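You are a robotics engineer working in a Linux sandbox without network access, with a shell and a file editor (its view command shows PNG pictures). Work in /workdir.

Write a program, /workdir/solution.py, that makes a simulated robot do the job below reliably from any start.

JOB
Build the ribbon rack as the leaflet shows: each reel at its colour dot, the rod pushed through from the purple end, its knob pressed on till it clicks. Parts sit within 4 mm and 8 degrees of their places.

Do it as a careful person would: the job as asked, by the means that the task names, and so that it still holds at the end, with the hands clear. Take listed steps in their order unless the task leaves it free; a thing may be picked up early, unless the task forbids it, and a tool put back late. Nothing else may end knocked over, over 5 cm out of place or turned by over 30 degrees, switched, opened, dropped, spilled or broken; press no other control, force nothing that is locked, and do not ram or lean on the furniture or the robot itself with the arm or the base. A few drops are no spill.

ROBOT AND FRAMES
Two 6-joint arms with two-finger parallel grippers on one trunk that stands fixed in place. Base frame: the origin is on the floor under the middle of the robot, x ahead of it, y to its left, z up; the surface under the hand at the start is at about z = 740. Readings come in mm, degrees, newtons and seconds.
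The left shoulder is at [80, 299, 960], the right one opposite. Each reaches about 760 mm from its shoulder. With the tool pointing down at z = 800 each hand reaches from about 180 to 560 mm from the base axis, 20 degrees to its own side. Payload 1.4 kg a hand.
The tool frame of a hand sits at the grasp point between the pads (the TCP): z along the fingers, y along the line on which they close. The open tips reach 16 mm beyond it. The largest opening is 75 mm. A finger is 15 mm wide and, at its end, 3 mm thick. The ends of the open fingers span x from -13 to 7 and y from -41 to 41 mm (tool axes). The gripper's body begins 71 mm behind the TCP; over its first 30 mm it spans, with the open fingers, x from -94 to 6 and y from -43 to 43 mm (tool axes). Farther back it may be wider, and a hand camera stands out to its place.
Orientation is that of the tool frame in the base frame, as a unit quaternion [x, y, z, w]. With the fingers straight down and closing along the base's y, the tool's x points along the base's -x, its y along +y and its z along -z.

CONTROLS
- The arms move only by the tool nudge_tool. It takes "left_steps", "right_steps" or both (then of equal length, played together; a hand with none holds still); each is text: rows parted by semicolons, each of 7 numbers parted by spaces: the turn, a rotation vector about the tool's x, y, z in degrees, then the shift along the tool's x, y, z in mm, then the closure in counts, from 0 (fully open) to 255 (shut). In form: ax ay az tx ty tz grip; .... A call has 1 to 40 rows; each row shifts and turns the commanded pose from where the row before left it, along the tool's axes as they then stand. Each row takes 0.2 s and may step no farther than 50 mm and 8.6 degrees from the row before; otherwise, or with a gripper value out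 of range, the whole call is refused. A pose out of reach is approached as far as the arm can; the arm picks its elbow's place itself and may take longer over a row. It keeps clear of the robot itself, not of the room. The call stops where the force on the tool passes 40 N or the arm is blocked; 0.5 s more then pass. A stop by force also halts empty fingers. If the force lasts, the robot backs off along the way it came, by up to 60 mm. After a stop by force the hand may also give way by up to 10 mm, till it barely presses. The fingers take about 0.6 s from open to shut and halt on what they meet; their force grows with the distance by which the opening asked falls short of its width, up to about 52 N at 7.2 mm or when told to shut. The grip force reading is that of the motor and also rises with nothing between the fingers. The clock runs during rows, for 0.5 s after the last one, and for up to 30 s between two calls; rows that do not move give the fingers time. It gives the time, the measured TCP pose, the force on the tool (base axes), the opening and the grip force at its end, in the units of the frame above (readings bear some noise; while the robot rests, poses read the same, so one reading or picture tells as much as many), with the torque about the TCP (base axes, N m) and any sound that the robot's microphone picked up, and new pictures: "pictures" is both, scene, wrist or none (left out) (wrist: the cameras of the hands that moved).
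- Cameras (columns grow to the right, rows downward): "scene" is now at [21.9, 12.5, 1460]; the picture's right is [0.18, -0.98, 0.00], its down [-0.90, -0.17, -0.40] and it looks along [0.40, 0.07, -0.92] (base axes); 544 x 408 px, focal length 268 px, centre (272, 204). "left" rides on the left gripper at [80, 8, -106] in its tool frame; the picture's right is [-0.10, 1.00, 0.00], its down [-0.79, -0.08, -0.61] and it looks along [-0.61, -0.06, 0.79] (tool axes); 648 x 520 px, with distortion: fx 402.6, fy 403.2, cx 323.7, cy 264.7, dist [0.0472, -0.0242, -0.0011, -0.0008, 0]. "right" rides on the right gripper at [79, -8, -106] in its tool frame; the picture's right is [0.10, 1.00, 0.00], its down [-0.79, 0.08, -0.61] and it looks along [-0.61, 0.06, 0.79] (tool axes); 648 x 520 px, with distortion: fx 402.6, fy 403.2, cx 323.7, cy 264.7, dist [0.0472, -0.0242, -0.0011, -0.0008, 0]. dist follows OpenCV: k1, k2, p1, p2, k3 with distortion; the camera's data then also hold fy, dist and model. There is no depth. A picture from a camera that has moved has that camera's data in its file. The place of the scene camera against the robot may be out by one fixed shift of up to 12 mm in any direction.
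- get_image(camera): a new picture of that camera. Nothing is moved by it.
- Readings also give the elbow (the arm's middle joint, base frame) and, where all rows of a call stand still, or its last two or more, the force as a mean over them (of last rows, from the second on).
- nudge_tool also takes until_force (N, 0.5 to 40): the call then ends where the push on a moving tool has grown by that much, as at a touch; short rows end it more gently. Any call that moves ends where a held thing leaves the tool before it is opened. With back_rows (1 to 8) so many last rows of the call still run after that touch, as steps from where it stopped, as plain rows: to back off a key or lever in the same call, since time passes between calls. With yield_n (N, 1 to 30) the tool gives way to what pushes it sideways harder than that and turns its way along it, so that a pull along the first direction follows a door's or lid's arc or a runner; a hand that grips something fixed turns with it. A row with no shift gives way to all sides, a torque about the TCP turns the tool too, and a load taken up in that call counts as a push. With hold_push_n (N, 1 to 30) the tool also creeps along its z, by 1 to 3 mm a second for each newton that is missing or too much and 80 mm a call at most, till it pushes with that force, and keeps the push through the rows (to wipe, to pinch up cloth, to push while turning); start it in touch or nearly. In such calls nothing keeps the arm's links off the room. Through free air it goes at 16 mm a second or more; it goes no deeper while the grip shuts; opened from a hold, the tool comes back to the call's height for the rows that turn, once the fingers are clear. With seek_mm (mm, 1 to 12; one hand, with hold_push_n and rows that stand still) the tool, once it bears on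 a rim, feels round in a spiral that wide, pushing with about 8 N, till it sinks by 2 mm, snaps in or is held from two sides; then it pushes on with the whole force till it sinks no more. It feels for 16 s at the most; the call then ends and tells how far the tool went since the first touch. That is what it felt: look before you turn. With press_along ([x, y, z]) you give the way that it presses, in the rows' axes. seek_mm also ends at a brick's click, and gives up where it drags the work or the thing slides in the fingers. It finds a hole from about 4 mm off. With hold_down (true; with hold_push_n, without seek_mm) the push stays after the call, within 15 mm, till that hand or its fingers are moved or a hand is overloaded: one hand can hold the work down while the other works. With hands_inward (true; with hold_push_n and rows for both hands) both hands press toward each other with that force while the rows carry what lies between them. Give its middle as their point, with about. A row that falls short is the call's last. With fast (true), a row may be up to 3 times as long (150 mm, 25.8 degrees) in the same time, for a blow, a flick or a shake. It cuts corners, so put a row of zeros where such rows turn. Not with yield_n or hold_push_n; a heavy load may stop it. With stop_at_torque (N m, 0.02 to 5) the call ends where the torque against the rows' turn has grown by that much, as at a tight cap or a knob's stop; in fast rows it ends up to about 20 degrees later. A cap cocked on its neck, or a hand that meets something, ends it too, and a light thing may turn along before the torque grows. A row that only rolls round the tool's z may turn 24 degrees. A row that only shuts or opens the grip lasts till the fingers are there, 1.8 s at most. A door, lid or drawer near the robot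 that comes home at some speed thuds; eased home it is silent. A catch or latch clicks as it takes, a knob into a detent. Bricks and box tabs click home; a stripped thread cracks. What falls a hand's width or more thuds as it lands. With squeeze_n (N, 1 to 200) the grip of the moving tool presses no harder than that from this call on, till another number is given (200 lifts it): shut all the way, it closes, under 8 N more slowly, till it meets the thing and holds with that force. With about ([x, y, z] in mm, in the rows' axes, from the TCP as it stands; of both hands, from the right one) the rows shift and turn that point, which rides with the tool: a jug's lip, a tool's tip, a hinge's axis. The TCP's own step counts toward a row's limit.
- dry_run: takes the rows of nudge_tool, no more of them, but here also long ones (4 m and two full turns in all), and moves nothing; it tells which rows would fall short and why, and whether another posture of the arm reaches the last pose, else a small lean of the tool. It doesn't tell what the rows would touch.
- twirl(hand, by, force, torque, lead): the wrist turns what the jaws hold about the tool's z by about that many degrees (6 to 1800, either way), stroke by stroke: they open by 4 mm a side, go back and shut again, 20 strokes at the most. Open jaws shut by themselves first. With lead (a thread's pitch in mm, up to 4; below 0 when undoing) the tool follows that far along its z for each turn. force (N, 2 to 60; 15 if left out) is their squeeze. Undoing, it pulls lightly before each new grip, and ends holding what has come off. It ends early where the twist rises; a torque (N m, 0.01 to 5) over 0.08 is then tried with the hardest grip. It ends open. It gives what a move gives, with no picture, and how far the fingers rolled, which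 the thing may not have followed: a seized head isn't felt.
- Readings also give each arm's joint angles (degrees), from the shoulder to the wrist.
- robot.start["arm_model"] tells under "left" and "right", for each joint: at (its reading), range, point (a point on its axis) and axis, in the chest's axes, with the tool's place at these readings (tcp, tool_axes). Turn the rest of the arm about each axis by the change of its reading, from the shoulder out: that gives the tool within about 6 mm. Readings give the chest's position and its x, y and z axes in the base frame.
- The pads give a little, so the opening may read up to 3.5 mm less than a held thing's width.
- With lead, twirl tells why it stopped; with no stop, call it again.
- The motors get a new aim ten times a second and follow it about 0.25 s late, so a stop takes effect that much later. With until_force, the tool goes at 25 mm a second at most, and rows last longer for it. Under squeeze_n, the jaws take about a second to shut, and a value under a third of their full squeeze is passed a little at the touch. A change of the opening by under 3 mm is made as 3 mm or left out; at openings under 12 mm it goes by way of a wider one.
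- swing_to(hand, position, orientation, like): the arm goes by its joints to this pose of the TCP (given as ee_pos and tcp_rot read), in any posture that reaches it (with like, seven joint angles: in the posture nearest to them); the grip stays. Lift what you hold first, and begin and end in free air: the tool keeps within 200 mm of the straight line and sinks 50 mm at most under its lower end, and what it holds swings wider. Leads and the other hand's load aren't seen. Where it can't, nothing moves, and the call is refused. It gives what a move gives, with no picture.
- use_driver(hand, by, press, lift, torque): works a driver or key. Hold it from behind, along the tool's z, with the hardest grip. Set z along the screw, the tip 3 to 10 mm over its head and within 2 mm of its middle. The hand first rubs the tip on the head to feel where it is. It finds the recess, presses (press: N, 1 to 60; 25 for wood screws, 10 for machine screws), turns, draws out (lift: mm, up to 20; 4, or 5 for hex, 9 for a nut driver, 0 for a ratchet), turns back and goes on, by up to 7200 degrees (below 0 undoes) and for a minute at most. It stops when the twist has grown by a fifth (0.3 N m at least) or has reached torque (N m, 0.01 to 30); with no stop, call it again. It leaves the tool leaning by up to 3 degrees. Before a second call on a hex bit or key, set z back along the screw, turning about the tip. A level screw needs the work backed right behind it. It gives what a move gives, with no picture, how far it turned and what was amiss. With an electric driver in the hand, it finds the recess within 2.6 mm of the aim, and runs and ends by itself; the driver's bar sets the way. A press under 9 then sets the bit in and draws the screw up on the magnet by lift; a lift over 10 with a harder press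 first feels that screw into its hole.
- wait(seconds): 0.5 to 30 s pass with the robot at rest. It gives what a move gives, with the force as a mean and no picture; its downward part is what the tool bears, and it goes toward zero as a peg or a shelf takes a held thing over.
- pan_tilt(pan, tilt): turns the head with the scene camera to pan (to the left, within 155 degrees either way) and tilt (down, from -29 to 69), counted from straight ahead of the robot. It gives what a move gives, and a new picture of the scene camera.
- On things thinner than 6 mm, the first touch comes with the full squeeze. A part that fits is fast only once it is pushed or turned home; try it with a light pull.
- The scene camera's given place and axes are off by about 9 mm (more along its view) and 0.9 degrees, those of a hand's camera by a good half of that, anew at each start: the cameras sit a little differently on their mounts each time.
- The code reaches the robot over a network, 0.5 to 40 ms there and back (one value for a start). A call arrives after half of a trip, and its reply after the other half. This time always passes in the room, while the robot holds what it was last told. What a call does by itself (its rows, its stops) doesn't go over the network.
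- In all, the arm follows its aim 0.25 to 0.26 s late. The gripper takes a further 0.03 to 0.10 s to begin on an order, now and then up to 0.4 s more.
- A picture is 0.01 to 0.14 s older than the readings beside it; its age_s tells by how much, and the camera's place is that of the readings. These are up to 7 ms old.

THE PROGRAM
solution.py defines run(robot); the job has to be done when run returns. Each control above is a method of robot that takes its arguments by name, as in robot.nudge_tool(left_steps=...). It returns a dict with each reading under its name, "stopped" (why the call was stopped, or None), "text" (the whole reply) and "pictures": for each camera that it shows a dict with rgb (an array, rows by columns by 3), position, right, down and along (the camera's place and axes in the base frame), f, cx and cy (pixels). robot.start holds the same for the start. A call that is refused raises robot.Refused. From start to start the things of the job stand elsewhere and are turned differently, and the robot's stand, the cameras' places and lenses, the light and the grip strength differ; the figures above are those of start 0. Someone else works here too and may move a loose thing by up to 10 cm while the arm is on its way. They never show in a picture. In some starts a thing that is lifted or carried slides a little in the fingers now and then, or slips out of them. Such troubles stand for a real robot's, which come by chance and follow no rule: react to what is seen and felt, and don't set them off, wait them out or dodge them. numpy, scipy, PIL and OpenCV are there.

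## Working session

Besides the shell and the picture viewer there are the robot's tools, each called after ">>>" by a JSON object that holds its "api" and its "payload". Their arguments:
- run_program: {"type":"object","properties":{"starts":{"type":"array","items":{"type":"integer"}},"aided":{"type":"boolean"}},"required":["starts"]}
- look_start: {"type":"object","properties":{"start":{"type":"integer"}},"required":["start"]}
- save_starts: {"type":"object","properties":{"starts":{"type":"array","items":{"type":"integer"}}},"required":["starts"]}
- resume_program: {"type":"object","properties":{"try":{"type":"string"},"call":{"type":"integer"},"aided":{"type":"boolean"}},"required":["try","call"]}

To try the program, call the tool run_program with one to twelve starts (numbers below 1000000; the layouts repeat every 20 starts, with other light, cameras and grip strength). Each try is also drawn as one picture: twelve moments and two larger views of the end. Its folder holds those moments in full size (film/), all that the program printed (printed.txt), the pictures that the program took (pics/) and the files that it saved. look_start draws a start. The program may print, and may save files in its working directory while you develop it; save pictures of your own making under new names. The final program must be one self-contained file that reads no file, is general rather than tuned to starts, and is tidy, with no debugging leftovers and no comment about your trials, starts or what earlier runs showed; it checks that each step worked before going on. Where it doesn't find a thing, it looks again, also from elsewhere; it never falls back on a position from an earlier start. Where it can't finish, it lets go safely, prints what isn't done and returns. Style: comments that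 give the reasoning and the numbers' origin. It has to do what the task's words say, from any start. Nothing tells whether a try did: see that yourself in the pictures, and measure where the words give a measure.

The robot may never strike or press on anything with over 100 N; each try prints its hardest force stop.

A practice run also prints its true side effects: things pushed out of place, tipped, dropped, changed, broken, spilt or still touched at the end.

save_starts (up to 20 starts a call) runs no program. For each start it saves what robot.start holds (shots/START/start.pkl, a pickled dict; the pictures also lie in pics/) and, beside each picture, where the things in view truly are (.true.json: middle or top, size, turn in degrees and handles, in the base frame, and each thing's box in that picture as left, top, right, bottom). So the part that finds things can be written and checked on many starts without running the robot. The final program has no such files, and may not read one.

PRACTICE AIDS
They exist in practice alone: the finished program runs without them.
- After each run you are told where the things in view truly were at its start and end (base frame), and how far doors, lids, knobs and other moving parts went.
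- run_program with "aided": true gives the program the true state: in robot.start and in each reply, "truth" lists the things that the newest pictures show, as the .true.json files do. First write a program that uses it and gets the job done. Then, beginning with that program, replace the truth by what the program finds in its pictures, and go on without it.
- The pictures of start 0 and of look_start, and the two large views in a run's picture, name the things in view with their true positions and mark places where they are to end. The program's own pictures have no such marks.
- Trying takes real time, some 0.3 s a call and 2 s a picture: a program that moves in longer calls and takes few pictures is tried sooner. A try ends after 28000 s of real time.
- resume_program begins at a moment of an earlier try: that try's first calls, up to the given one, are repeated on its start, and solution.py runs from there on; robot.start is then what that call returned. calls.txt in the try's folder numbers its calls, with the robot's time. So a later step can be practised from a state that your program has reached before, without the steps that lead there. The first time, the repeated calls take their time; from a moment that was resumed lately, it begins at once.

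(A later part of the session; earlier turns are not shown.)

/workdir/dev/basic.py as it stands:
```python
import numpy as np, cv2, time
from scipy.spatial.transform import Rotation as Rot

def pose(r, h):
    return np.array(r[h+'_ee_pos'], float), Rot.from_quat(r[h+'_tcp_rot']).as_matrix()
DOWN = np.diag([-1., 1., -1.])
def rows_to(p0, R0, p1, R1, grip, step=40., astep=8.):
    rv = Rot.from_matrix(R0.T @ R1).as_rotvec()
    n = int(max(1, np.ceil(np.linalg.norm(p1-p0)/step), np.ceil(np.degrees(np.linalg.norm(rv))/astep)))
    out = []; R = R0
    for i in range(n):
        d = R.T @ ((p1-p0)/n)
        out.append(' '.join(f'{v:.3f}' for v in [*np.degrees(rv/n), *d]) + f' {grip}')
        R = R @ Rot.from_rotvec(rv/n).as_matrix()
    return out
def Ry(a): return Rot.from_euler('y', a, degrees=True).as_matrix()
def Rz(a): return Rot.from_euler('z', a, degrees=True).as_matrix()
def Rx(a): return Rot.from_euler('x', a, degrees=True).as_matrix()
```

```bash
cd /workdir && cat > dev/m.py <<'EOF'
#!/usr/bin/env python3
"""montage: m.py out cols scale files...  (hand pictures are turned by 180 deg)"""
import sys, cv2, numpy as np
out, cols, sc = sys.argv[1], int(sys.argv[2]), float(sys.argv[3])
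ims=[]
for f in sys.argv[4:]:
    crop=None
    if '@' in f: f,c=f.split('@'); crop=[int(x) for x in c.split(',')]
    im=cv2.imread(f)
    if crop: im=im[crop[1]:crop[3],crop[0]:crop[2]]
    if f.endswith(('_left.png','_right.png')): im=im[::-1,::-1]
    im=cv2.resize(im,None,fx=sc,fy=sc,interpolation=cv2.INTER_CUBIC if sc>1 else cv2.INTER_AREA)
    cv2.putText(im,f.split('/')[-1][:-4],(3,14),0,0.45,(255,0,255),1)
    ims.append(im)
H=max(i.shape[0] for i in ims); W=max(i.shape[1] for i in ims)
ims=[cv2.copyMakeBorder(i,0,H-i.shape[0],0,W-i.shape[1],0) for i in ims]
while len(ims)%cols: ims.append(np.zeros_like(ims[0]))
cv2.imwrite(out,np.vstack([np.hstack(ims[i:i+cols]) for i in range(0,len(ims),cols)]))
EOF
chmod +x dev/m.py; P=runs/002_start0/pics; dev/m.py pics/a.png 2 1.3 $P/003_right.png $P/004_right.png $P/005_right.png $P/006_right.png;  dev/m.py pics/b.png 3 1 $P/008_right.png $P/009_right.png $P/010_right.png $P/011_left.png $P/013_left.png $P/014_right.png
```

```text
(no output)
```

View /workdir/pics/a.png

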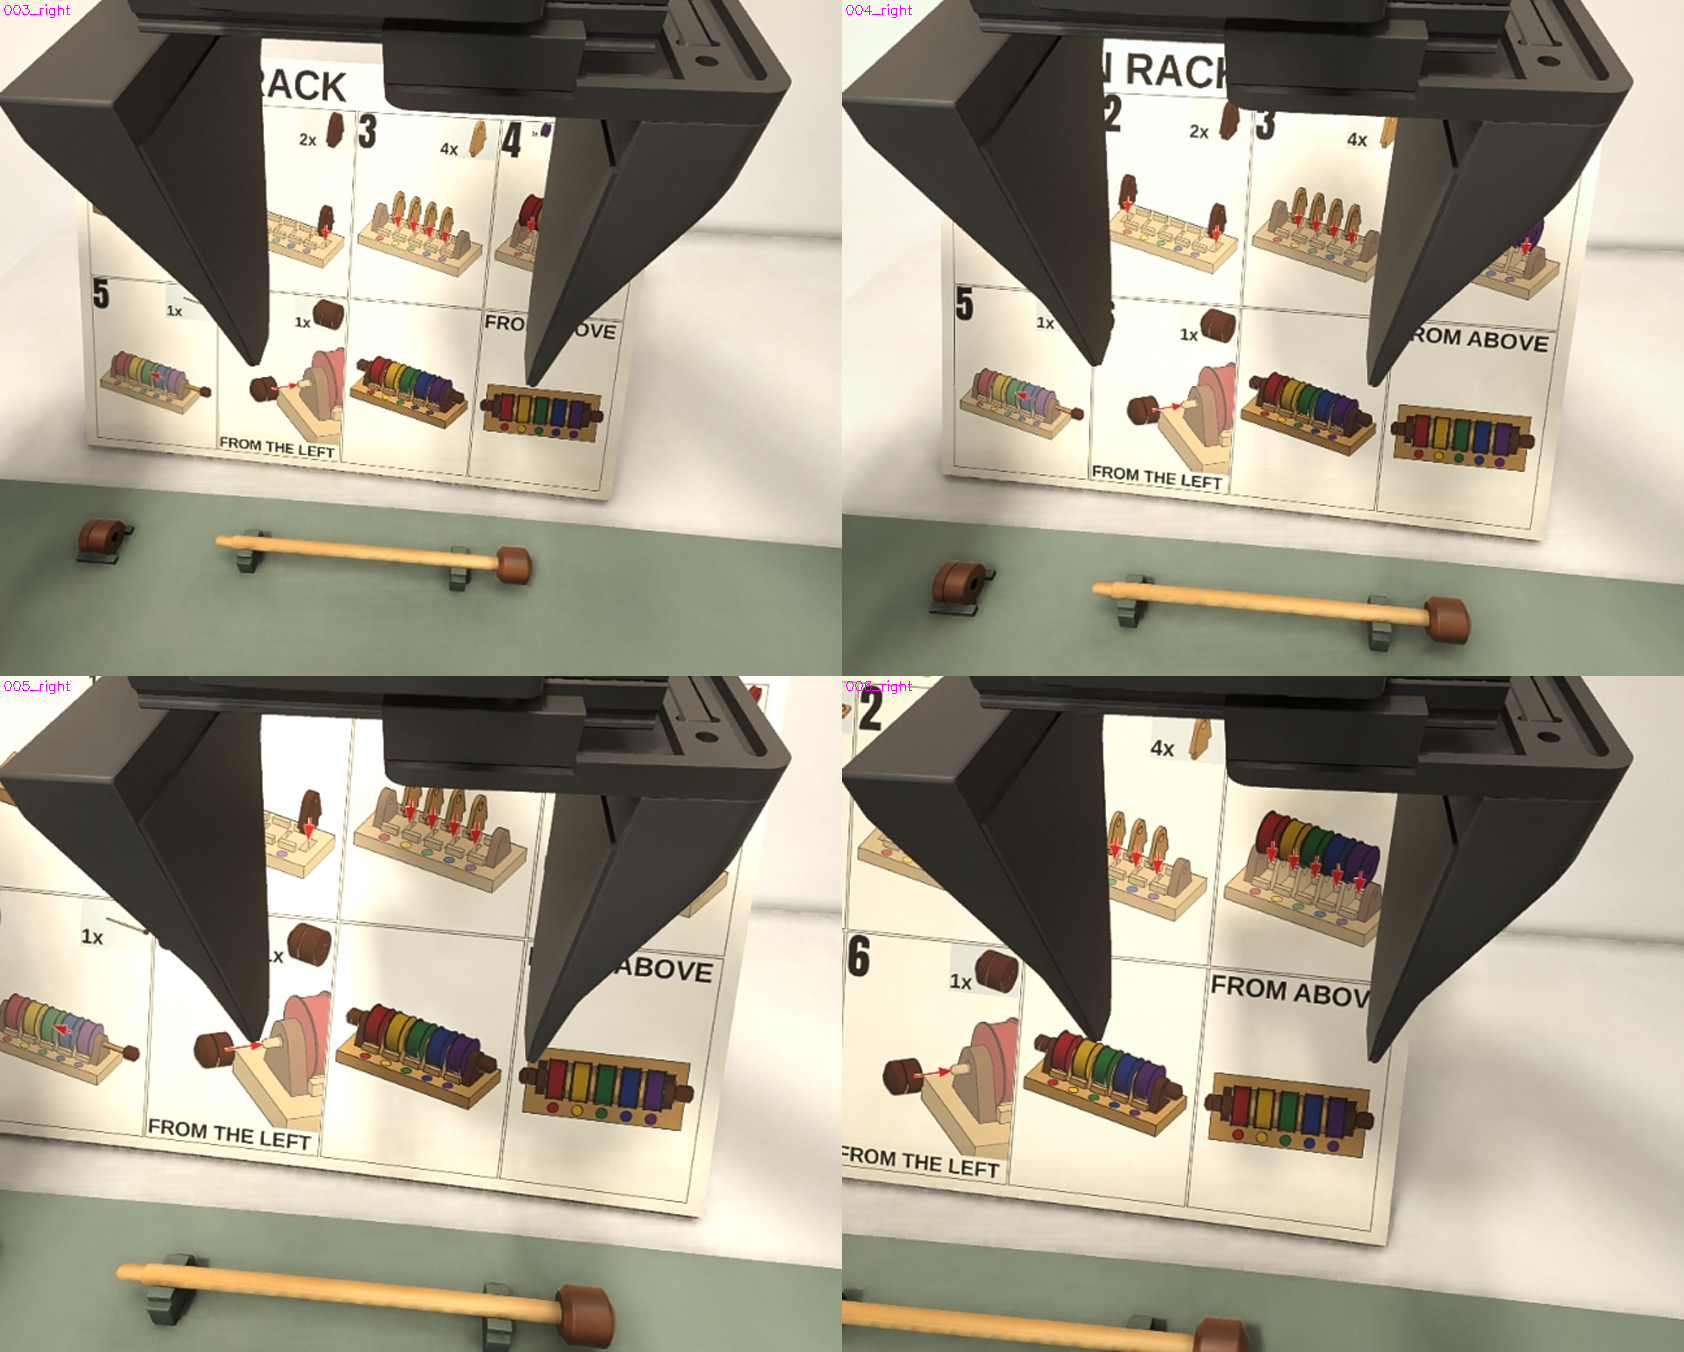

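View /workdir/pics/b.png

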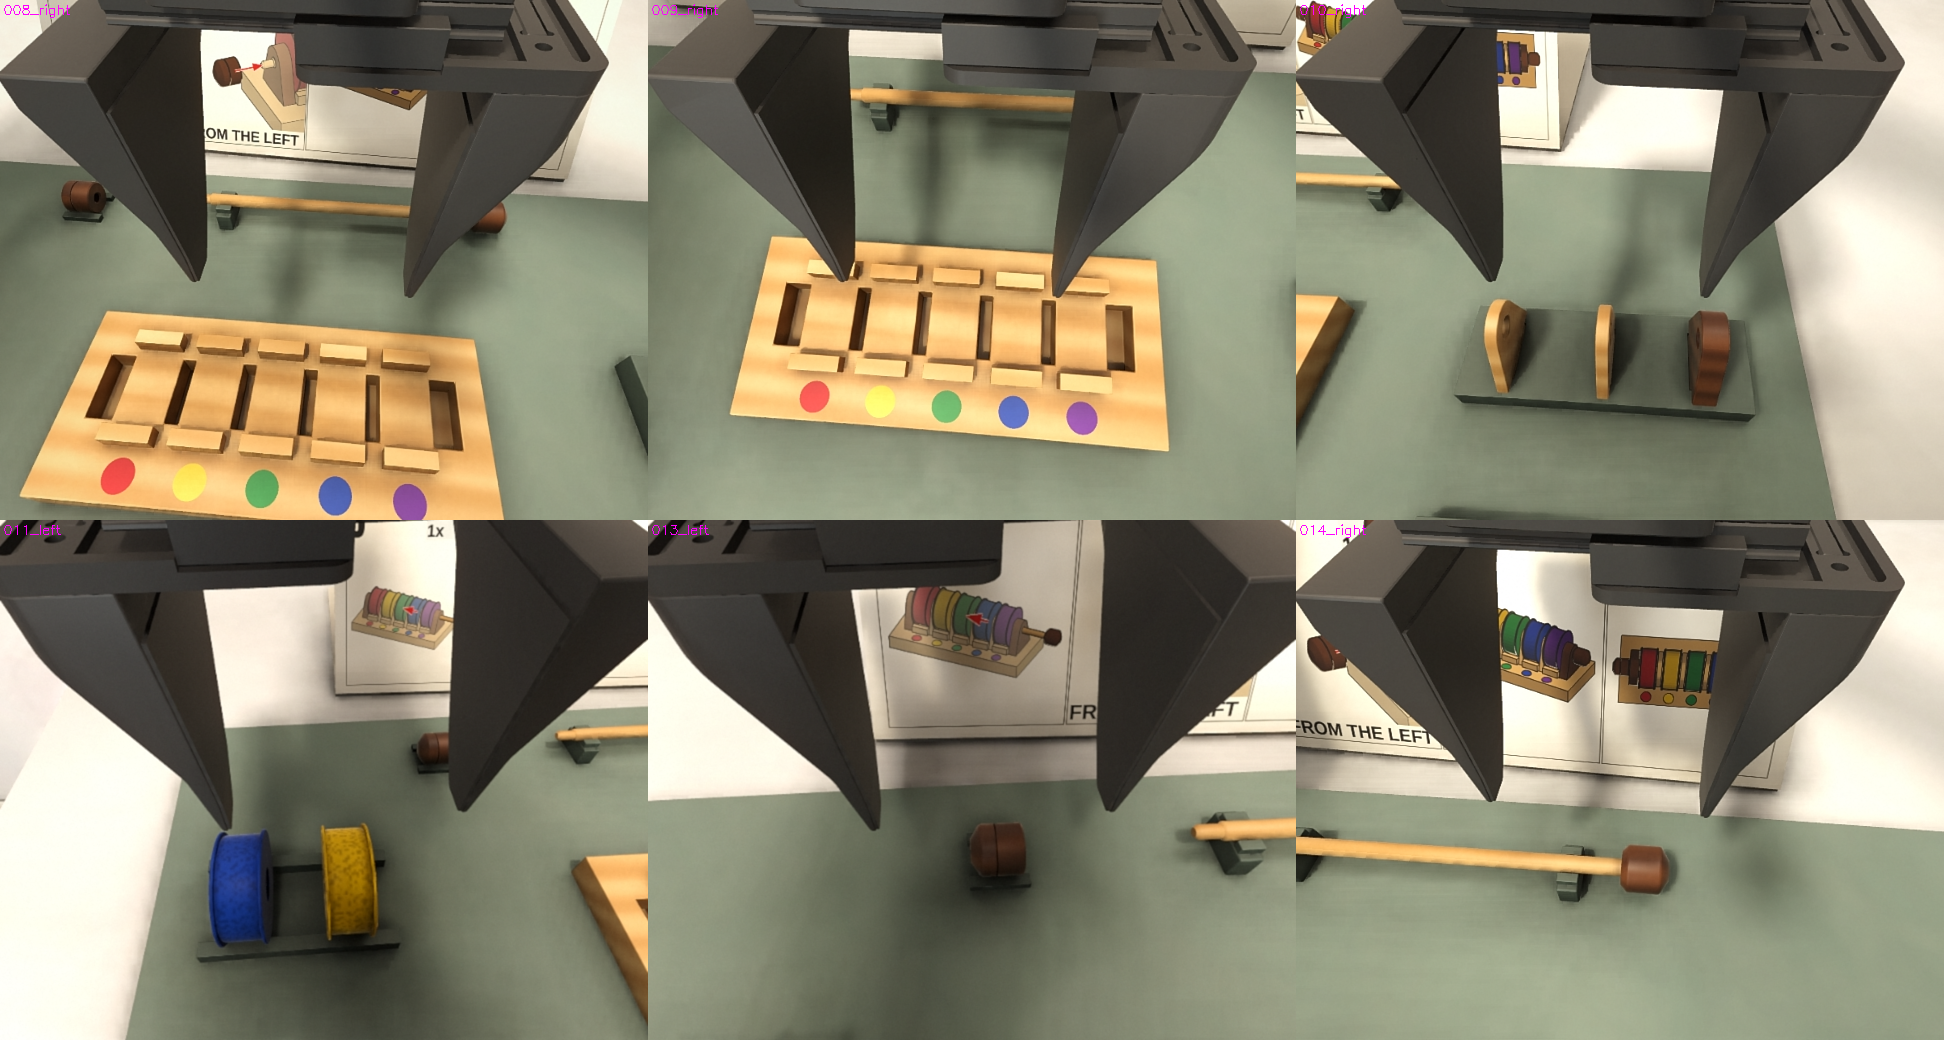

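```bash
cd /workdir && cat dev/basic.py > solution.py && cat >> solution.py <<'EOF'
import pickle
def run(robot):
    r = robot.start
    log=[]
    cmd={h:pose(r,h) for h in ('left','right')}
    def go(h, p, R, pics='none', grip=0, tag=''):
        nonlocal r
        p0, R0 = cmd[h]
        p=np.array(p,float)
        r = robot.nudge_tool(**{h+'_steps': ';'.join(rows_to(p0, R0, p, R, grip))}, pictures=pics)
        cmd[h]=(p,R)
        p1, R1 = pose(r, h)
        print(tag,h, p, 'err', (p1-p).round(1), np.degrees(Rot.from_matrix(R1@R.T).as_rotvec()).round(1), r['stopped'], r[h+'_wrist_force'], r['time'], 'reach' if 'out of reach' in r['text'] else '')
        log.append((tag,h,p,R,dict(r)))
    P=np.array([330,35,840.])
    R=Ry(15)@DOWN
    go('right', P, R,'wrist')
    for i in range(3): go('right', P, R)
    for ax in range(3):
        for s in [1,2,3,4,6,8,10,8,6,4,2,0,-2,-4,-6,0]:
            d=np.zeros(3); d[ax]=s
            go('right', P+d, R, 'wrist' if s in (4,10,0,-6,8) else 'none')
    pickle.dump(log,open('log.pkl','wb'))
EOF
```

```text
(no output)
```

>>> {"api": "run_program", "payload": {"starts": [0]}}

```text
start 0: the program ran to its end; ended at 38 s after 52 calls; force stops 0; side effects: none; picture: runs/003_start0/film.png
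truly, at the start (base frame, mm): rack divider middle [228.0, -170.0, 777.0], turned -90.0 degrees; end plate middle [228.0, -220.0, 777.0], turned -90.0 degrees; rack divider middle [228.0, -270.0, 777.0], turned -90.0 degrees; rack divider middle [328.0, -170.0, 777.0], turned -90.0 degrees; rack divider middle [328.0, -220.0, 777.0], turned -90.0 degrees; end plate middle [328.0, -270.0, 777.0], turned -90.0 degrees; ribbon reel middle [238.0, 265.0, 776.0], turned 179.0 degrees; ribbon reel middle [343.0, 265.0, 776.0], turned 178.0 degrees; ribbon reel middle [238.0, 315.0, 776.0], turned 179.0 degrees; ribbon reel middle [343.0, 315.0, 776.0], turned 178.0 degrees; ribbon reel middle [238.0, 215.0, 776.0], turned 178.0 degrees; rack rod middle [443.0, 7.0, 766.0], turned 0.0 degrees; end knob middle [443.0, 193.0, 759.0], turned -93.0 degrees; rack base middle [309.0, 35.0, 761.0], turned -90.0 degrees; ribbon project board middle [323.0, 20.0, 753.0], turned -90.0 degrees; leaflet middle [614.0, 42.0, 873.0], turned -92.0 degrees
truly, at the end (base frame, mm): rack divider middle [228.0, -170.0, 777.0], turned -90.0 degrees; end plate middle [228.0, -220.0, 777.0], turned -90.0 degrees; rack divider middle [228.0, -270.0, 777.0], turned -90.0 degrees; rack divider middle [328.0, -170.0, 777.0], turned -90.0 degrees; ribbon reel middle [238.0, 265.0, 776.0], turned 179.0 degrees; ribbon reel middle [343.0, 265.0, 776.0], turned 178.0 degrees; ribbon reel middle [238.0, 315.0, 776.0], turned 179.0 degrees; ribbon reel middle [343.0, 315.0, 776.0], turned 178.0 degrees; ribbon reel middle [238.0, 215.0, 776.0], turned 178.0 degrees; rack rod middle [443.0, 7.0, 766.0], turned 0.0 degrees; end knob middle [443.0, 193.0, 759.0], turned -93.0 degrees; rack base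 middle [309.0, 35.0, 761.0], turned -90.0 degrees; ribbon project board middle [323.0, 20.0, 753.0], turned -90.0 degrees; leaflet middle [614.0, 42.0, 873.0], turned -92.0 degrees
-2.4  2.3] [ 0.4 -0.9  0.1] None [-1.1, -2.1, -0.8] 18.8 
 right [330.  43. 840.] err [ 3.7 -2.1  1.9] [ 0.2 -0.9  0.1] None [-1.0, -0.4, 0.1] 19.5 
 right [330.  45. 840.] err [ 4.1 -1.4  1.9] [ 0.1 -0.9  0.2] None [-1.9, -1.2, -0.4] 20.2 
 right [330.  43. 840.] err [ 3.8 -0.1  1. ] [ 0.1 -0.6  0.1] None [0.5, 0.6, -0.3] 20.9 
 right [330.  41. 840.] err [ 2.1 -0.1 -0.8] [-0.3 -0.3  0. ] None [0.5, 1.4, 0.1] 21.6 
 right [330.  39. 840.] err [ 1.2 -1.3 -5.1] [-0.8  0.1 -0.1] None [2.0, 2.7, 0.5] 22.3 
 right [330.  37. 840.] err [ 0.3 -0.6 -7.1] [-0.9  0.3 -0.1] None [2.2, 0.9, -0.7] 23.1 
 right [330.  35. 840.] err [ 0.2  0.7 -6.2] [-0.9  0.4 -0.1] None [1.5, 0.9, -0.2] 23.8 
 right [330.  33. 840.] err [-0.4 -0.3 -6.5] [-0.8  0.3 -0.1] None [2.6, 2.0, -0.6] 24.5 
 right [330.  31. 840.] err [-0.4  0.1 -6.3] [-0.8  0.4 -0.1] None [0.9, 1.2, 0.0] 25.2 
 right [330.  29. 840.] err [ 0.   0.6 -6.1] [-0.8  0.4 -0.1] None [1.6, 1.6, -0.2] 25.9 
 right [330.  35. 840.] err [ 1.1 -1.3 -2.4] [-0.3 -0.2  0. ] None [-1.1, -1.1, -0.4] 26.6 
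 right [330.  35. 841.] err [ 1.6 -1.4 -2.7] [-0.3 -0.2  0. ] None [-1.1, -1.3, 0.2] 27.3 
 right [330.  35. 842.] err [ 1.6 -1.7 -2.4] [-0.3 -0.2  0. ] None [-1.2, 0.1, -1.2] 28.0 
 right [330.  35. 843.] err [ 1.6 -2.2 -2.9] [-0.4 -0.1 -0.1] None [-0.9, 0.1, -0.6] 28.7 
 right [330.  35. 844.] err [ 1.1 -2.5 -3.4] [-0.5  0.1 -0.1] None [-1.3, -0.8, -0.8] 29.4 
 right [330.  35. 846.] err [ 0.7 -2.7 -5. ] [-0.6  0.1 -0. ] None [0.0, 0.0, -0.1] 30.1 
 right [330.  35. 848.] err [ 0.4 -2.6 -7. ] [-0.6  0.1 -0. ] None [-0.3, 0.6, -0.9] 30.9 
 right [330.  35. 850.] err [ 0.1 -2.3 -6.9] [-0.6  0.1 -0. ] None [-0.7, -2.1, -0.7] 31.6 
 right [330.  35. 848.] err [ 0.2 -2.3 -4.7] [-0.6  0.1  0.1] None [-1.3, -0.8, -0.4] 32.3 
 right [330.  35. 846.] err [ 0.2 -2.1 -2.7] [-0.6  0.1  0.1] None [0.6, -0.1, 0.8] 33.0 
 right [330.  35. 844.] err [ 0.5 -1.9 -2.2] [-0.5  0.1  0.1] None [1.7, 1.4, 0.4] 33.7 
 right [330.  35. 842.] err [ 1.1 -1.9 -0.4] [-0.3 -0.1  0. ] None [0.4, 1.6, -0.3] 34.5 
 right [330.  35. 840.] err [ 0.4 -1.8 -0.8] [-0.5 -0.1  0.1] None [-0.5, 0.4, -0.2] 35.1 
 right [330.  35. 838.] err [ 1.4 -0.7  0.6] [-0.2 -0.3  0. ] None [0.2, 1.4, 0.4] 35.9 
 right [330.  35. 836.] err [ 0.8 -0.8  0.9] [-0.2 -0.2  0. ] None [0.5, 0.7, -0.3] 36.6 
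 right [330.  35. 834.] err [ 1.4 -1.2  1.3] [-0.2 -0.3 -0.1] None [-0.9, 0.8, 0.0] 37.3 
 right [330.  35. 840.] err [ 0.4 -1.9 -3.9] [-0.3 -0.1  0. ] None [0.0, -0.9, -0.8] 38.0
```

```bash
cd /workdir && head -30 runs/003_start0/printed.txt | cut -c7-; ls runs/003_start0
```

```text
 [330.  35. 840.] err [ 2.1 -0.8  1.8] [ 0.1 -0.7 -0.4] None [-2.3, -1.8, -1.2] 1.8 
 [330.  35. 840.] err [ 1.9 -0.3  2.1] [ 0.1 -0.9 -0.4] None [-1.5, -1.2, 0.3] 2.5 
 [330.  35. 840.] err [ 1.9 -0.3  2.1] [ 0.1 -0.9 -0.4] None [-1.2, -1.4, -0.3] 3.2 
 [330.  35. 840.] err [ 1.9 -0.3  2.1] [ 0.2 -0.9 -0.4] None [-1.8, -1.1, 0.3] 3.9 
 [331.  35. 840.] err [1.1 0.3 2.7] [ 0.1 -0.7 -0.4] None [-0.9, -1.5, 0.2] 4.6 
 [332.  35. 840.] err [1.1 0.2 2.6] [ 0.1 -0.9 -0.5] None [-1.3, -1.4, -0.7] 5.3 
 [333.  35. 840.] err [1.4 1.1 3.3] [ 0.1 -0.7 -0.4] None [-1.6, -1.9, 0.1] 6.0 
 [334.  35. 840.] err [1.6 0.7 3.1] [ 0.1 -0.7 -0.5] None [-1.7, -1.3, 0.3] 6.7 
 [336.  35. 840.] err [0.6 1.6 2.9] [ 0.1 -0.7 -0.2] None [-2.3, -1.4, -0.4] 7.4 
 [338.  35. 840.] err [0.6 2.1 2.6] [ 0.2 -0.7 -0.1] None [-0.5, -1.8, -0.2] 8.1 
 [340.  35. 840.] err [-0.2  2.6  2.7] [ 0.2 -0.7 -0.1] None [-1.8, -2.0, 0.0] 8.8 
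 [338.  35. 840.] err [1.3 2.1 2.3] [ 0.1 -0.7 -0.2] None [0.9, 1.7, -0.2] 9.6 
 [336.  35. 840.] err [-0.8 -1.1 -4.6] [-0.8  0.2 -0.1] None [1.2, 1.0, 0.5] 10.3 
 [334.  35. 840.] err [-1.2 -1.4 -6.9] [-0.8  0.4 -0.1] None [3.0, 1.5, 0.0] 11.0 
 [332.  35. 840.] err [-0.3 -2.  -6.1] [-0.9  0.3  0. ] None [0.6, 1.2, -0.6] 11.7 
 [330.  35. 840.] err [ 0.8 -2.6 -6.2] [-0.9  0.3  0. ] None [1.6, 1.0, 0.3] 12.4 
 [328.  35. 840.] err [ 0.5 -4.1 -6.7] [-0.8  0.3 -0. ] None [2.6, 1.8, -1.1] 13.1 
 [326.  35. 840.] err [ 1.6 -3.4 -7.3] [-0.9  0.3  0. ] None [1.3, 1.6, -0.2] 13.8 
 [324.  35. 840.] err [ 2.  -4.  -6.7] [-0.8  0.2 -0. ] None [1.6, 0.6, 0.7] 14.5 
 [330.  35. 840.] err [ 1.5 -0.4  1.5] [ 0.1 -0.6 -0. ] None [-1.7, -0.4, -0.2] 15.2 
 [330.  36. 840.] err [ 1.9 -0.7  2.3] [ 0.2 -0.7 -0. ] None [-1.6, -1.1, -1.1] 15.9 
 [330.  37. 840.] err [ 2.5 -0.7  3. ] [ 0.2 -0.7 -0. ] None [-1.0, -1.1, 0.1] 16.6 
 [330.  38. 840.] err [ 3.  -1.3  2.7] [ 0.2 -0.7 -0. ] None [-0.5, -2.0, -0.1] 17.4 
 [330.  39. 840.] err [ 2.8 -2.1  2.7] [ 0.2 -0.7  0.1] None [-1.3, -0.8, 0.4] 18.1 
 [330.  41. 840.] err [ 4.3 -2.4  2.3] [ 0.4 -0.9  0.1] None [-1.1, -2.1, -0.8] 18.8 
 [330.  43. 840.] err [ 3.7 -2.1  1.9] [ 0.2 -0.9  0.1] None [-1.0, -0.4, 0.1] 19.5 
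 [330.  45. 840.] err [ 4.1 -1.4  1.9] [ 0.1 -0.9  0.2] None [-1.9, -1.2, -0.4] 20.2 
 [330.  43. 840.] err [ 3.8 -0.1  1. ] [ 0.1 -0.6  0.1] None [0.5, 0.6, -0.3] 20.9 
 [330.  41. 840.] err [ 2.1 -0.1 -0.8] [-0.3 -0.3  0. ] None [0.5, 1.4, 0.1] 21.6 
 [330.  39. 840.] err [ 1.2 -1.3 -5.1] [-0.8  0.1 -0.1] None [2.0, 2.7, 0.5] 22.3 
calls.txt
film
film.png
log.pkl
pics
printed.txt
solution.py
```

```bash
cd /workdir && cat > dev/kin.py <<'EOF'
import numpy as np
from scipy.spatial.transform import Rotation as Rot
class Kin:
    def __init__(s, start, h):
        m=start['arm_model'][h]; idx=[0,1,3,4,5,6]
        C=np.array(start['chest axes']).T; c=np.array(start['chest position'])
        s.at=np.array(m['at'])[idx]; s.rng=np.array(m['range'])[idx]
        s.pt=np.array(m['point'])[idx]@C.T+c; s.ax=np.array(m['axis'])[idx]@C.T
        s.ax/=np.linalg.norm(s.ax,axis=1)[:,None]
        s.p=C@np.array(m['tcp'])+c; s.R=Rot.from_matrix(C@np.array(m['tool_axes']).T).as_matrix()
    def fk(s,q,jac=False):
        R=np.eye(3); t=np.zeros(3); A=[];P=[]
        for i in range(6):
            A.append(R@s.ax[i]); P.append(R@s.pt[i]+t)
            Ri=Rot.from_rotvec(s.ax[i]*np.radians(q[i]-s.at[i])).as_matrix()
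            t=t+R@(s.pt[i]-Ri@s.pt[i]); R=R@Ri
        p=R@s.p+t; Rt=R@s.R
        if not jac: return p,Rt
        A=np.array(A);P=np.array(P)
        J=np.vstack([np.cross(A,p-P).T*np.pi/180, A.T])
        return p,Rt,J
    def ik(s,p,R,q):
        q=np.array(q,float)
        for i in range(30):
            p0,R0,J=s.fk(q,True)
            e=np.r_[p-p0,np.degrees(Rot.from_matrix(R@R0.T).as_rotvec())]
            d=np.linalg.solve(J.T@J+1e-4*np.eye(6),J.T@e)
            q+=d*min(1,20/np.abs(d).max()) if np.abs(d).max()>0 else 0
            if np.abs(d).max()<1e-4: break
        return q
def joints(r,h): return np.array(r[h+'_joint angles'])[[0,1,3,4,5,6]]
EOF
cat > dev/t1.py <<'EOF'
import pickle,sys; sys.path.insert(0,'dev')
from kin import *; from basic import *
np.set_printoptions(suppress=True,linewidth=200,precision=2)
st=pickle.load(open('shots/0/start.pkl','rb')); K=Kin(st,'right')
log=pickle.load(open('runs/003_start0/log.pkl','rb'))
last=None
for tag,h,p,R,r in log:
    q=joints(r,h); qm=K.ik(*pose(r,h),q); qc=K.ik(p,R,q)
    print(p, 'dq',(qc-last if last is not None else qc), 'err',qm-qc)
    last=qc
print(qm-q)
EOF
python3 dev/t1.py
```

```text
[330.  35. 840.] dq [43.28 61.39 47.98 81.66 79.78 42.3 ] err [-0.14 -0.78  0.8  -0.67  0.42  0.3 ]
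[330.  35. 840.] dq [-0. -0.  0. -0. -0.  0.] err [-0.06 -0.85  0.83 -0.72  0.48  0.4 ]
[330.  35. 840.] dq [ 0.  0. -0.  0.  0. -0.] err [-0.06 -0.85  0.83 -0.72  0.48  0.4 ]
[330.  35. 840.] dq [0. 0. 0. 0. 0. 0.] err [-0.08 -0.97  1.05 -0.9   0.4   0.37]
[331.  35. 840.] dq [-0.08  0.29 -0.56  0.28  0.02 -0.08] err [ 0.03 -0.82  0.68 -0.53  0.38  0.48]
[332.  35. 840.] dq [-0.08  0.29 -0.57  0.29  0.02 -0.08] err [ 0.04 -1.02  1.05 -0.79  0.45  0.61]
[333.  35. 840.] dq [-0.08  0.3  -0.58  0.29  0.02 -0.08] err [ 0.08 -0.55  0.02 -0.16  0.37  0.52]
[334.  35. 840.] dq [-0.08  0.3  -0.59  0.3   0.02 -0.08] err [ 0.02 -0.64  0.23 -0.28  0.37  0.58]
[336.  35. 840.] dq [-0.16  0.63 -1.21  0.61  0.03 -0.16] err [ 0.2  -0.62  0.24 -0.32  0.36  0.52]
[338.  35. 840.] dq [-0.16  0.65 -1.26  0.64  0.03 -0.16] err [ 0.22 -0.56  0.21 -0.41  0.28  0.43]
[340.  35. 840.] dq [-0.16  0.68 -1.32  0.67  0.03 -0.16] err [ 0.33 -0.7   0.45 -0.54  0.26  0.53]
[338.  35. 840.] dq [ 0.16 -0.68  1.32 -0.67 -0.03  0.16] err [ 0.18 -0.23 -0.36 -0.1   0.36  0.51]
[336.  35. 840.] dq [ 0.16 -0.65  1.26 -0.64 -0.03  0.16] err [ 0.1   0.64 -0.09  0.09  0.43  0.32]
[334.  35. 840.] dq [ 0.16 -0.63  1.21 -0.61 -0.03  0.16] err [ 0.06  0.81  0.2  -0.19  0.29  0.25]
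[332.  35. 840.] dq [ 0.16 -0.6   1.16 -0.59 -0.03  0.16] err [-0.    0.91 -0.22  0.13  0.47  0.09]
[330.  35. 840.] dq [ 0.16 -0.58  1.12 -0.57 -0.03  0.16] err [-0.14  1.08 -0.51  0.28  0.5  -0.05]
[328.  35. 840.] dq [ 0.16 -0.56  1.08 -0.55 -0.03  0.16] err [-0.27  0.52  0.68 -0.4   0.44 -0.18]
[326.  35. 840.] dq [ 0.16 -0.55  1.05 -0.53 -0.03  0.16] err [-0.27  1.14 -0.36  0.1   0.52 -0.18]
[324.  35. 840.] dq [ 0.16 -0.53  1.02 -0.51 -0.03  0.16] err [-0.36  0.83  0.05 -0.15  0.53 -0.26]
[330.  35. 840.] dq [-0.49  1.65 -3.15  1.59  0.09 -0.49] err [-0.05 -0.59  0.55 -0.51  0.35  0.03]
[330.  36. 840.] dq [ 0.09  0.26 -0.5   0.22 -0.02  0.09] err [-0.11 -0.84  0.8  -0.66  0.36 -0.01]
[330.  37. 840.] dq [ 0.09  0.26 -0.51  0.23 -0.02  0.08] err [-0.16 -0.7   0.37 -0.36  0.37 -0.06]
[330.  38. 840.] dq [ 0.08  0.27 -0.51  0.23 -0.02  0.08] err [-0.25 -0.7   0.45 -0.42  0.38 -0.15]
[330.  39. 840.] dq [ 0.08  0.27 -0.52  0.24 -0.02  0.08] err [-0.29 -0.94  0.91 -0.62  0.4  -0.31]
[330.  41. 840.] dq [ 0.17  0.55 -1.07  0.49 -0.03  0.17] err [-0.44 -0.84  0.76 -0.72  0.42 -0.44]
[330.  43. 840.] dq [ 0.17  0.57 -1.11  0.51 -0.03  0.17] err [-0.33 -0.82  0.82 -0.73  0.49 -0.34]
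[330.  45. 840.] dq [ 0.17  0.6  -1.16  0.53 -0.03  0.17] err [-0.27 -0.31 -0.16 -0.19  0.58 -0.39]
[330.  43. 840.] dq [-0.17 -0.6   1.16 -0.53  0.03 -0.17] err [-0.2   0.26 -0.96  0.2   0.4  -0.23]
[330.  41. 840.] dq [-0.17 -0.57  1.11 -0.51  0.03 -0.17] err [-0.04  0.68 -1.24  0.58  0.46  0.01]
[330.  39. 840.] dq [-0.17 -0.55  1.07 -0.49  0.03 -0.17] err [-0.05  1.08 -0.87  0.37  0.53  0.18]
[330.  37. 840.] dq [-0.17 -0.54  1.04 -0.47  0.03 -0.17] err [ 0.06  1.47 -1.07  0.41  0.44  0.26]
[330.  35. 840.] dq [-0.17 -0.52  1.   -0.45  0.03 -0.17] err [ 0.15  1.87 -2.01  1.01  0.35  0.34]
[330.  33. 840.] dq [-0.17 -0.5   0.97 -0.44  0.03 -0.17] err [ 0.11  1.17 -0.62  0.17  0.35  0.32]
[330.  31. 840.] dq [-0.17 -0.49  0.94 -0.42  0.03 -0.17] err [ 0.13  1.38 -1.03  0.45  0.27  0.31]
[330.  29. 840.] dq [-0.17 -0.48  0.92 -0.41  0.03 -0.17] err [ 0.14  1.59 -1.47  0.68  0.27  0.33]
[330.  35. 840.] dq [ 0.52  1.47 -2.83  1.27 -0.1   0.52] err [-0.08  0.22  0.07 -0.18  0.39 -0.05]
[330.  35. 841.] dq [ 0.   -0.04 -0.16  0.19  0.   -0.  ] err [-0.13  0.35 -0.11 -0.12  0.4  -0.1 ]
[330.  35. 842.] dq [ 0.   -0.04 -0.16  0.19  0.   -0.  ] err [-0.15  0.26 -0.   -0.13  0.4  -0.13]
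[330.  35. 843.] dq [-0.   -0.03 -0.16  0.2  -0.    0.  ] err [-0.23  0.24  0.18 -0.22  0.33 -0.1 ]
[330.  35. 844.] dq [-0.   -0.03 -0.16  0.2  -0.    0.  ] err [-0.22  0.31  0.22 -0.15  0.33 -0.1 ]
[330.  35. 846.] dq [-0.   -0.06 -0.33  0.4  -0.    0.  ] err [-0.17  0.31  0.59 -0.45  0.4  -0.06]
[330.  35. 848.] dq [ 0.   -0.06 -0.34  0.4   0.   -0.  ] err [-0.14  0.31  1.05 -0.91  0.4  -0.03]
[330.  35. 850.] dq [ 0.   -0.05 -0.35  0.41  0.   -0.  ] err [-0.09  0.28  1.08 -0.92  0.39  0.02]
[330.  35. 848.] dq [-0.    0.05  0.35 -0.41 -0.    0.  ] err [-0.09  0.29  0.57 -0.41  0.4  -0.09]
[330.  35. 846.] dq [ 0.    0.06  0.34 -0.4   0.   -0.  ] err [-0.07  0.28  0.12  0.04  0.39 -0.07]
[330.  35. 844.] dq [ 0.    0.06  0.33 -0.4   0.   -0.  ] err [-0.11  0.29 -0.01  0.09  0.32 -0.11]
[330.  35. 842.] dq [ 0.    0.07  0.32 -0.39  0.   -0.  ] err [-0.15  0.12 -0.16  0.24  0.33 -0.14]
[330.  35. 840.] dq [-0.    0.07  0.32 -0.39 -0.    0.  ] err [-0.07  0.1  -0.01  0.19  0.38 -0.05]
[330.  35. 838.] dq [-0.    0.08  0.31 -0.38 -0.    0.  ] err [-0.06  0.09 -0.41  0.27  0.38 -0.01]
[330.  35. 836.] dq [-0.    0.08  0.3  -0.38 -0.    0.  ] err [-0.04  0.01 -0.29  0.3   0.3  -0.01]
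[330.  35. 834.] dq [-0.    0.09  0.29 -0.38 -0.    0.  ] err [-0.11 -0.11 -0.19  0.24  0.38  0.05]
[330.  35. 840.] dq [-0.   -0.25 -0.9   1.14 -0.    0.  ] err [-0.1   0.07  0.75 -0.62  0.32 -0.09]
[-0.02  0.06 -0.06  0.04 -0.   -0.09]
```

```bash
cd /workdir && python3 -c "
import cv2
im=cv2.imread('runs/002_start0/pics/009_right.png')[::-1,::-1]
cv2.imwrite('pics/a.png',cv2.resize(im[220:470,70:540],None,fx=3.6,fy=3.6,interpolation=cv2.INTER_CUBIC))
"
```

```text
(no output)
```

View /workdir/pics/a.png

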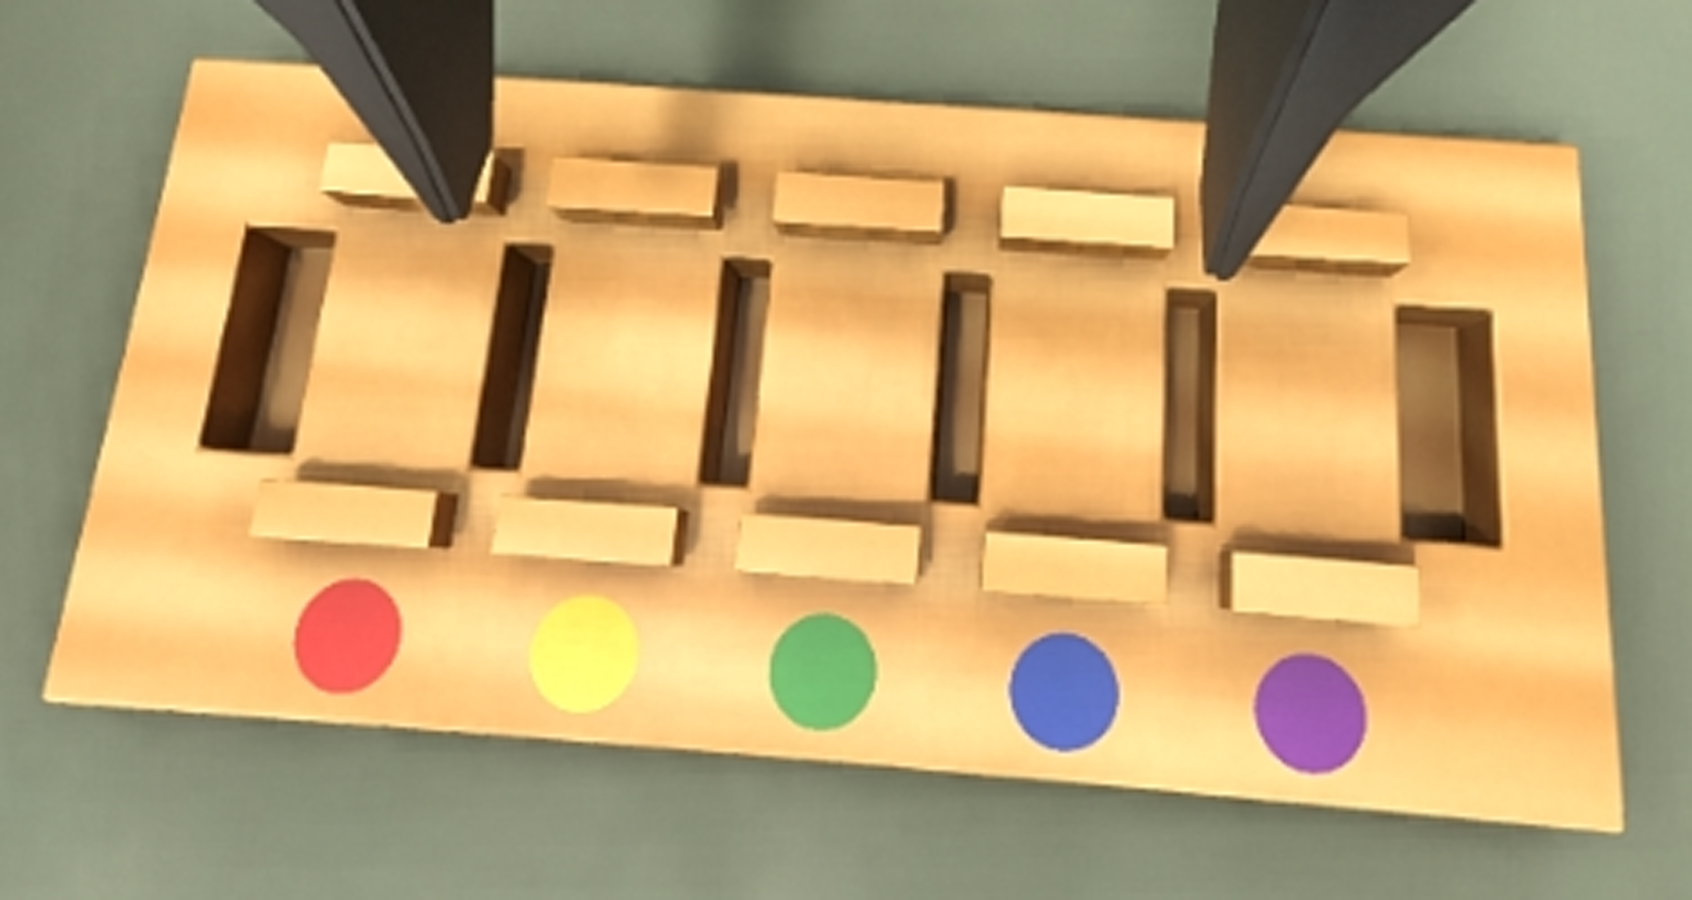

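```bash
cd /workdir && cat > dev/t2.py <<'EOF'
import cv2, json, numpy as np
np.set_printoptions(suppress=True,precision=2,linewidth=200)
j=json.load(open('runs/002_start0/pics/009_right.json'))
K=np.array([[j['f'],0,j['cx']],[0,j['fy'],j['cy']],[0,0,1]]);D=np.array(j['dist'])
def un(u,v):
    x=(u+.5)/3.6-.5+70; y=(v+.5)/3.6-.5+220
    return [647-x,519-y]
P=np.array([[44,100,0],[44,-100,0],[-44,-100,0],[-44,100,0.]])
uv=np.array([un(194,59),un(1578,147),un(1624,832),un(43,698)])
ok,rv,tv=cv2.solvePnP(P,uv,K,D,flags=cv2.SOLVEPNP_IPPE)
rv,tv=cv2.solvePnPRefineLM(P,uv,K,D,rv,tv)
print(cv2.projectPoints(P,rv,tv,K,D)[0][:,0]-uv)
R=cv2.Rodrigues(rv)[0]; C=-R.T@tv[:,0]
print('cam in base',C, 'given',np.array(j['position'])-[309,35,768])
Rg=np.array([j['right'],j['down'],j['along']])
print(np.degrees(cv2.Rodrigues(R.T@Rg)[0].ravel()))
def bp(u,v,z=0):
    n=cv2.undistortPoints(np.array([[un(u,v)]]),K,D)[0,0]
    d=R.T@np.r_[n,1]; return C+d*(z-C[2])/d[2]
for name,pts in dict(s0=[(246,225),(337,231),(293,454),(198,448)],s1=[(505,242),(554,245),(519,470),(470,467)],s2=[(724,257),(771,261),(749,487),(699,484)],s3=[(944,272),(991,275),(979,504),(931,501)],s4=[(1167,288),(1217,291),(1214,523),(1164,520)],s5=[(1395,305),(1492,311),(1502,548),(1401,540)],dots=[(348,635),(584,654),(823,671),(1064,691),(1310,713),(770,671),(877,671)]).items():
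    print(name,[bp(*p)[:2] for p in pts])
for z in (-8,-10,-12,-14,-16): print(z,bp(1457,326,z),bp(289,247,z))
for z in (5,6,7,8,9): print(z,[bp(*p,z) for p in [(1003,187),(1173,197),(1173,231),(1001,221),(1232,551),(1418,564),(1418,604),(1232,590)]])
EOF
python3 dev/t2.py
```

```text
[[-0.49  0.65]
 [ 0.29  0.53]
 [ 0.21 -0.4 ]
 [-0.06 -0.63]]
cam in base [-19.63 -15.37 200.71] given [-20.5  -6.3 193.4]
[-1.13  1.03 -1.13]
s0 [array([19.46, 87.34]), array([19.45, 74.28]), array([-11.42,  74.24]), array([-11.48,  87.25])]
s1 [array([19.46, 50.22]), array([19.5 , 43.21]), array([-11.46,  43.31]), array([-11.52,  50.  ])]
s2 [array([19.42, 18.96]), array([19.31, 12.27]), array([-11.51,  12.02]), array([-11.6 ,  18.79])]
s3 [array([ 19.44, -12.16]), array([ 19.48, -18.75]), array([-11.45, -18.93]), array([-11.54, -12.51])]
s4 [array([ 19.4 , -43.22]), array([ 19.48, -50.1 ]), array([-11.47, -50.02]), array([-11.61, -43.46])]
s5 [array([ 19.32, -74.31]), array([ 19.47, -87.31]), array([-11.6 , -87.15]), array([-11.66, -74.26])]
dots [array([-33.63,  62.31]), array([-33.81,  31.17]), array([-33.61,  -0.06]), array([-33.59, -31.15]), array([-33.61, -62.26]), array([-34.12,   6.79]), array([-33.08,  -7.03])]
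-8 [ 18.51 -85.22  -8.  ] [18.17 84.43 -8.  ]
-10 [ 18.87 -85.89 -10.  ] [ 18.53  85.39 -10.  ]
-12 [ 19.24 -86.56 -12.  ] [ 18.89  86.35 -12.  ]
-14 [ 19.61 -87.23 -14.  ] [ 19.26  87.3  -14.  ]
-16 [ 19.97 -87.9  -16.  ] [ 19.62  88.26 -16.  ]
5 [array([ 30.96, -19.61,   5.  ]), array([ 31.17, -43.07,   5.  ]), array([ 26.37, -43.17,   5.  ]), array([ 26.12, -19.6 ,   5.  ]), array([-14.94, -51.47,   5.  ]), array([-14.61, -74.83,   5.  ]), array([-19.42, -74.66,   5.  ]), array([-19.66, -51.49,   5.  ])]
6 [array([ 30.71, -19.59,   6.  ]), array([ 30.91, -42.93,   6.  ]), array([ 26.14, -43.03,   6.  ]), array([ 25.89, -19.58,   6.  ]), array([-14.96, -51.29,   6.  ]), array([-14.64, -74.52,   6.  ]), array([-19.43, -74.36,   6.  ]), array([-19.66, -51.31,   6.  ])]
7 [array([ 30.45, -19.56,   7.  ]), array([ 30.65, -42.79,   7.  ]), array([ 25.9 , -42.89,   7.  ]), array([ 25.65, -19.56,   7.  ]), array([-14.98, -51.1 ,   7.  ]), array([-14.66, -74.22,   7.  ]), array([-19.43, -74.06,   7.  ]), array([-19.66, -51.13,   7.  ])]
8 [array([ 30.19, -19.54,   8.  ]), array([ 30.39, -42.64,   8.  ]), array([ 25.67, -42.74,   8.  ]), array([ 25.42, -19.54,   8.  ]), array([-15.01, -50.92,   8.  ]), array([-14.69, -73.92,   8.  ]), array([-19.43, -73.76,   8.  ]), array([-19.66, -50.94,   8.  ])]
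9 [array([ 29.93, -19.52,   9.  ]), array([ 30.13, -42.5 ,   9.  ]), array([ 25.43, -42.6 ,   9.  ]), array([ 25.18, -19.52,   9.  ]), array([-15.03, -50.73,   9.  ]), array([-14.71, -73.61,   9.  ]), array([-19.43, -73.45,   9.  ]), array([-19.66, -50.76,   9.  ])]
```

```bash
cd /workdir && cat dev/basic.py dev/kin.py > solution.py && cat >> solution.py <<'EOF'
import pickle
def run(robot):
    r = robot.start
    log=[]
    cmd={h:pose(r,h) for h in ('left','right')}
    K={h:Kin(r,h) for h in cmd}
    def go(h, p, R, pics='none', grip=0, tag=''):
        nonlocal r
        p0, R0 = cmd[h]
        p=np.array(p,float)
        r = robot.nudge_tool(**{h+'_steps': ';'.join(rows_to(p0, R0, p, R, grip))}, pictures=pics)
        cmd[h]=(p,R)
        log.append((tag,h,p,R,dict(r)))
    P=np.array([320,25,850.])
    R=Ry(10)@DOWN
    go('right', P, R,'wrist')
    q0=K['right'].ik(P,R,joints(r,'right'))
    for j in range(6):
        for s in [2.5,2,1.5,1,.5,0,-.5,-1,-1.5,-2,-1.5,-1,-.5,0,.5,1,1.5,2,0]:
            q=q0.copy(); q[j]+=s
            go('right', *K['right'].fk(q), 'wrist' if s==int(s) else 'none', tag=(j,q))
    pickle.dump(log,open('log.pkl','wb'))
EOF
```

```text
(no output)
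```

>>> {"api": "run_program", "payload": {"starts": [0]}}

```text
start 0: the program ran to its end; ended at 84 s after 115 calls; force stops 0; side effects: none; picture: runs/004_start0/film.png
truly, at the start (base frame, mm): rack divider middle [228.0, -170.0, 777.0], turned -90.0 degrees; end plate middle [228.0, -220.0, 777.0], turned -90.0 degrees; rack divider middle [228.0, -270.0, 777.0], turned -90.0 degrees; rack divider middle [328.0, -170.0, 777.0], turned -90.0 degrees; rack divider middle [328.0, -220.0, 777.0], turned -90.0 degrees; end plate middle [328.0, -270.0, 777.0], turned -90.0 degrees; ribbon reel middle [238.0, 265.0, 776.0], turned 179.0 degrees; ribbon reel middle [343.0, 265.0, 776.0], turned 178.0 degrees; ribbon reel middle [238.0, 315.0, 776.0], turned 179.0 degrees; ribbon reel middle [343.0, 315.0, 776.0], turned 178.0 degrees; ribbon reel middle [238.0, 215.0, 776.0], turned 178.0 degrees; rack rod middle [443.0, 7.0, 766.0], turned 0.0 degrees; end knob middle [443.0, 193.0, 759.0], turned -93.0 degrees; rack base middle [309.0, 35.0, 761.0], turned -90.0 degrees; ribbon project board middle [323.0, 20.0, 753.0], turned -90.0 degrees; leaflet middle [614.0, 42.0, 873.0], turned -92.0 degrees
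truly, at the end (base frame, mm): rack divider middle [228.0, -170.0, 777.0], turned -90.0 degrees; end plate middle [228.0, -220.0, 777.0], turned -90.0 degrees; rack divider middle [228.0, -270.0, 777.0], turned -90.0 degrees; rack divider middle [328.0, -170.0, 777.0], turned -90.0 degrees; rack divider middle [328.0, -220.0, 777.0], turned -90.0 degrees; ribbon reel middle [238.0, 265.0, 776.0], turned 179.0 degrees; ribbon reel middle [343.0, 265.0, 776.0], turned 178.0 degrees; ribbon reel middle [238.0, 315.0, 776.0], turned 179.0 degrees; ribbon reel middle [343.0, 315.0, 776.0], turned 178.0 degrees; ribbon reel middle [238.0, 215.0, 776.0], turned 178.0 degrees; rack rod middle [443.0, 7.0, 766.0], turned 0.0 degrees; end knob middle [443.0, 193.0, 759.0], turned -93.0 degrees; rack base middle [309.0, 35.0, 761.0], turned -90.0 degrees; ribbon project board middle [323.0, 20.0, 753.0], turned -90.0 degrees; leaflet middle [614.0, 42.0, 873.0], turned -92.0 degrees
```

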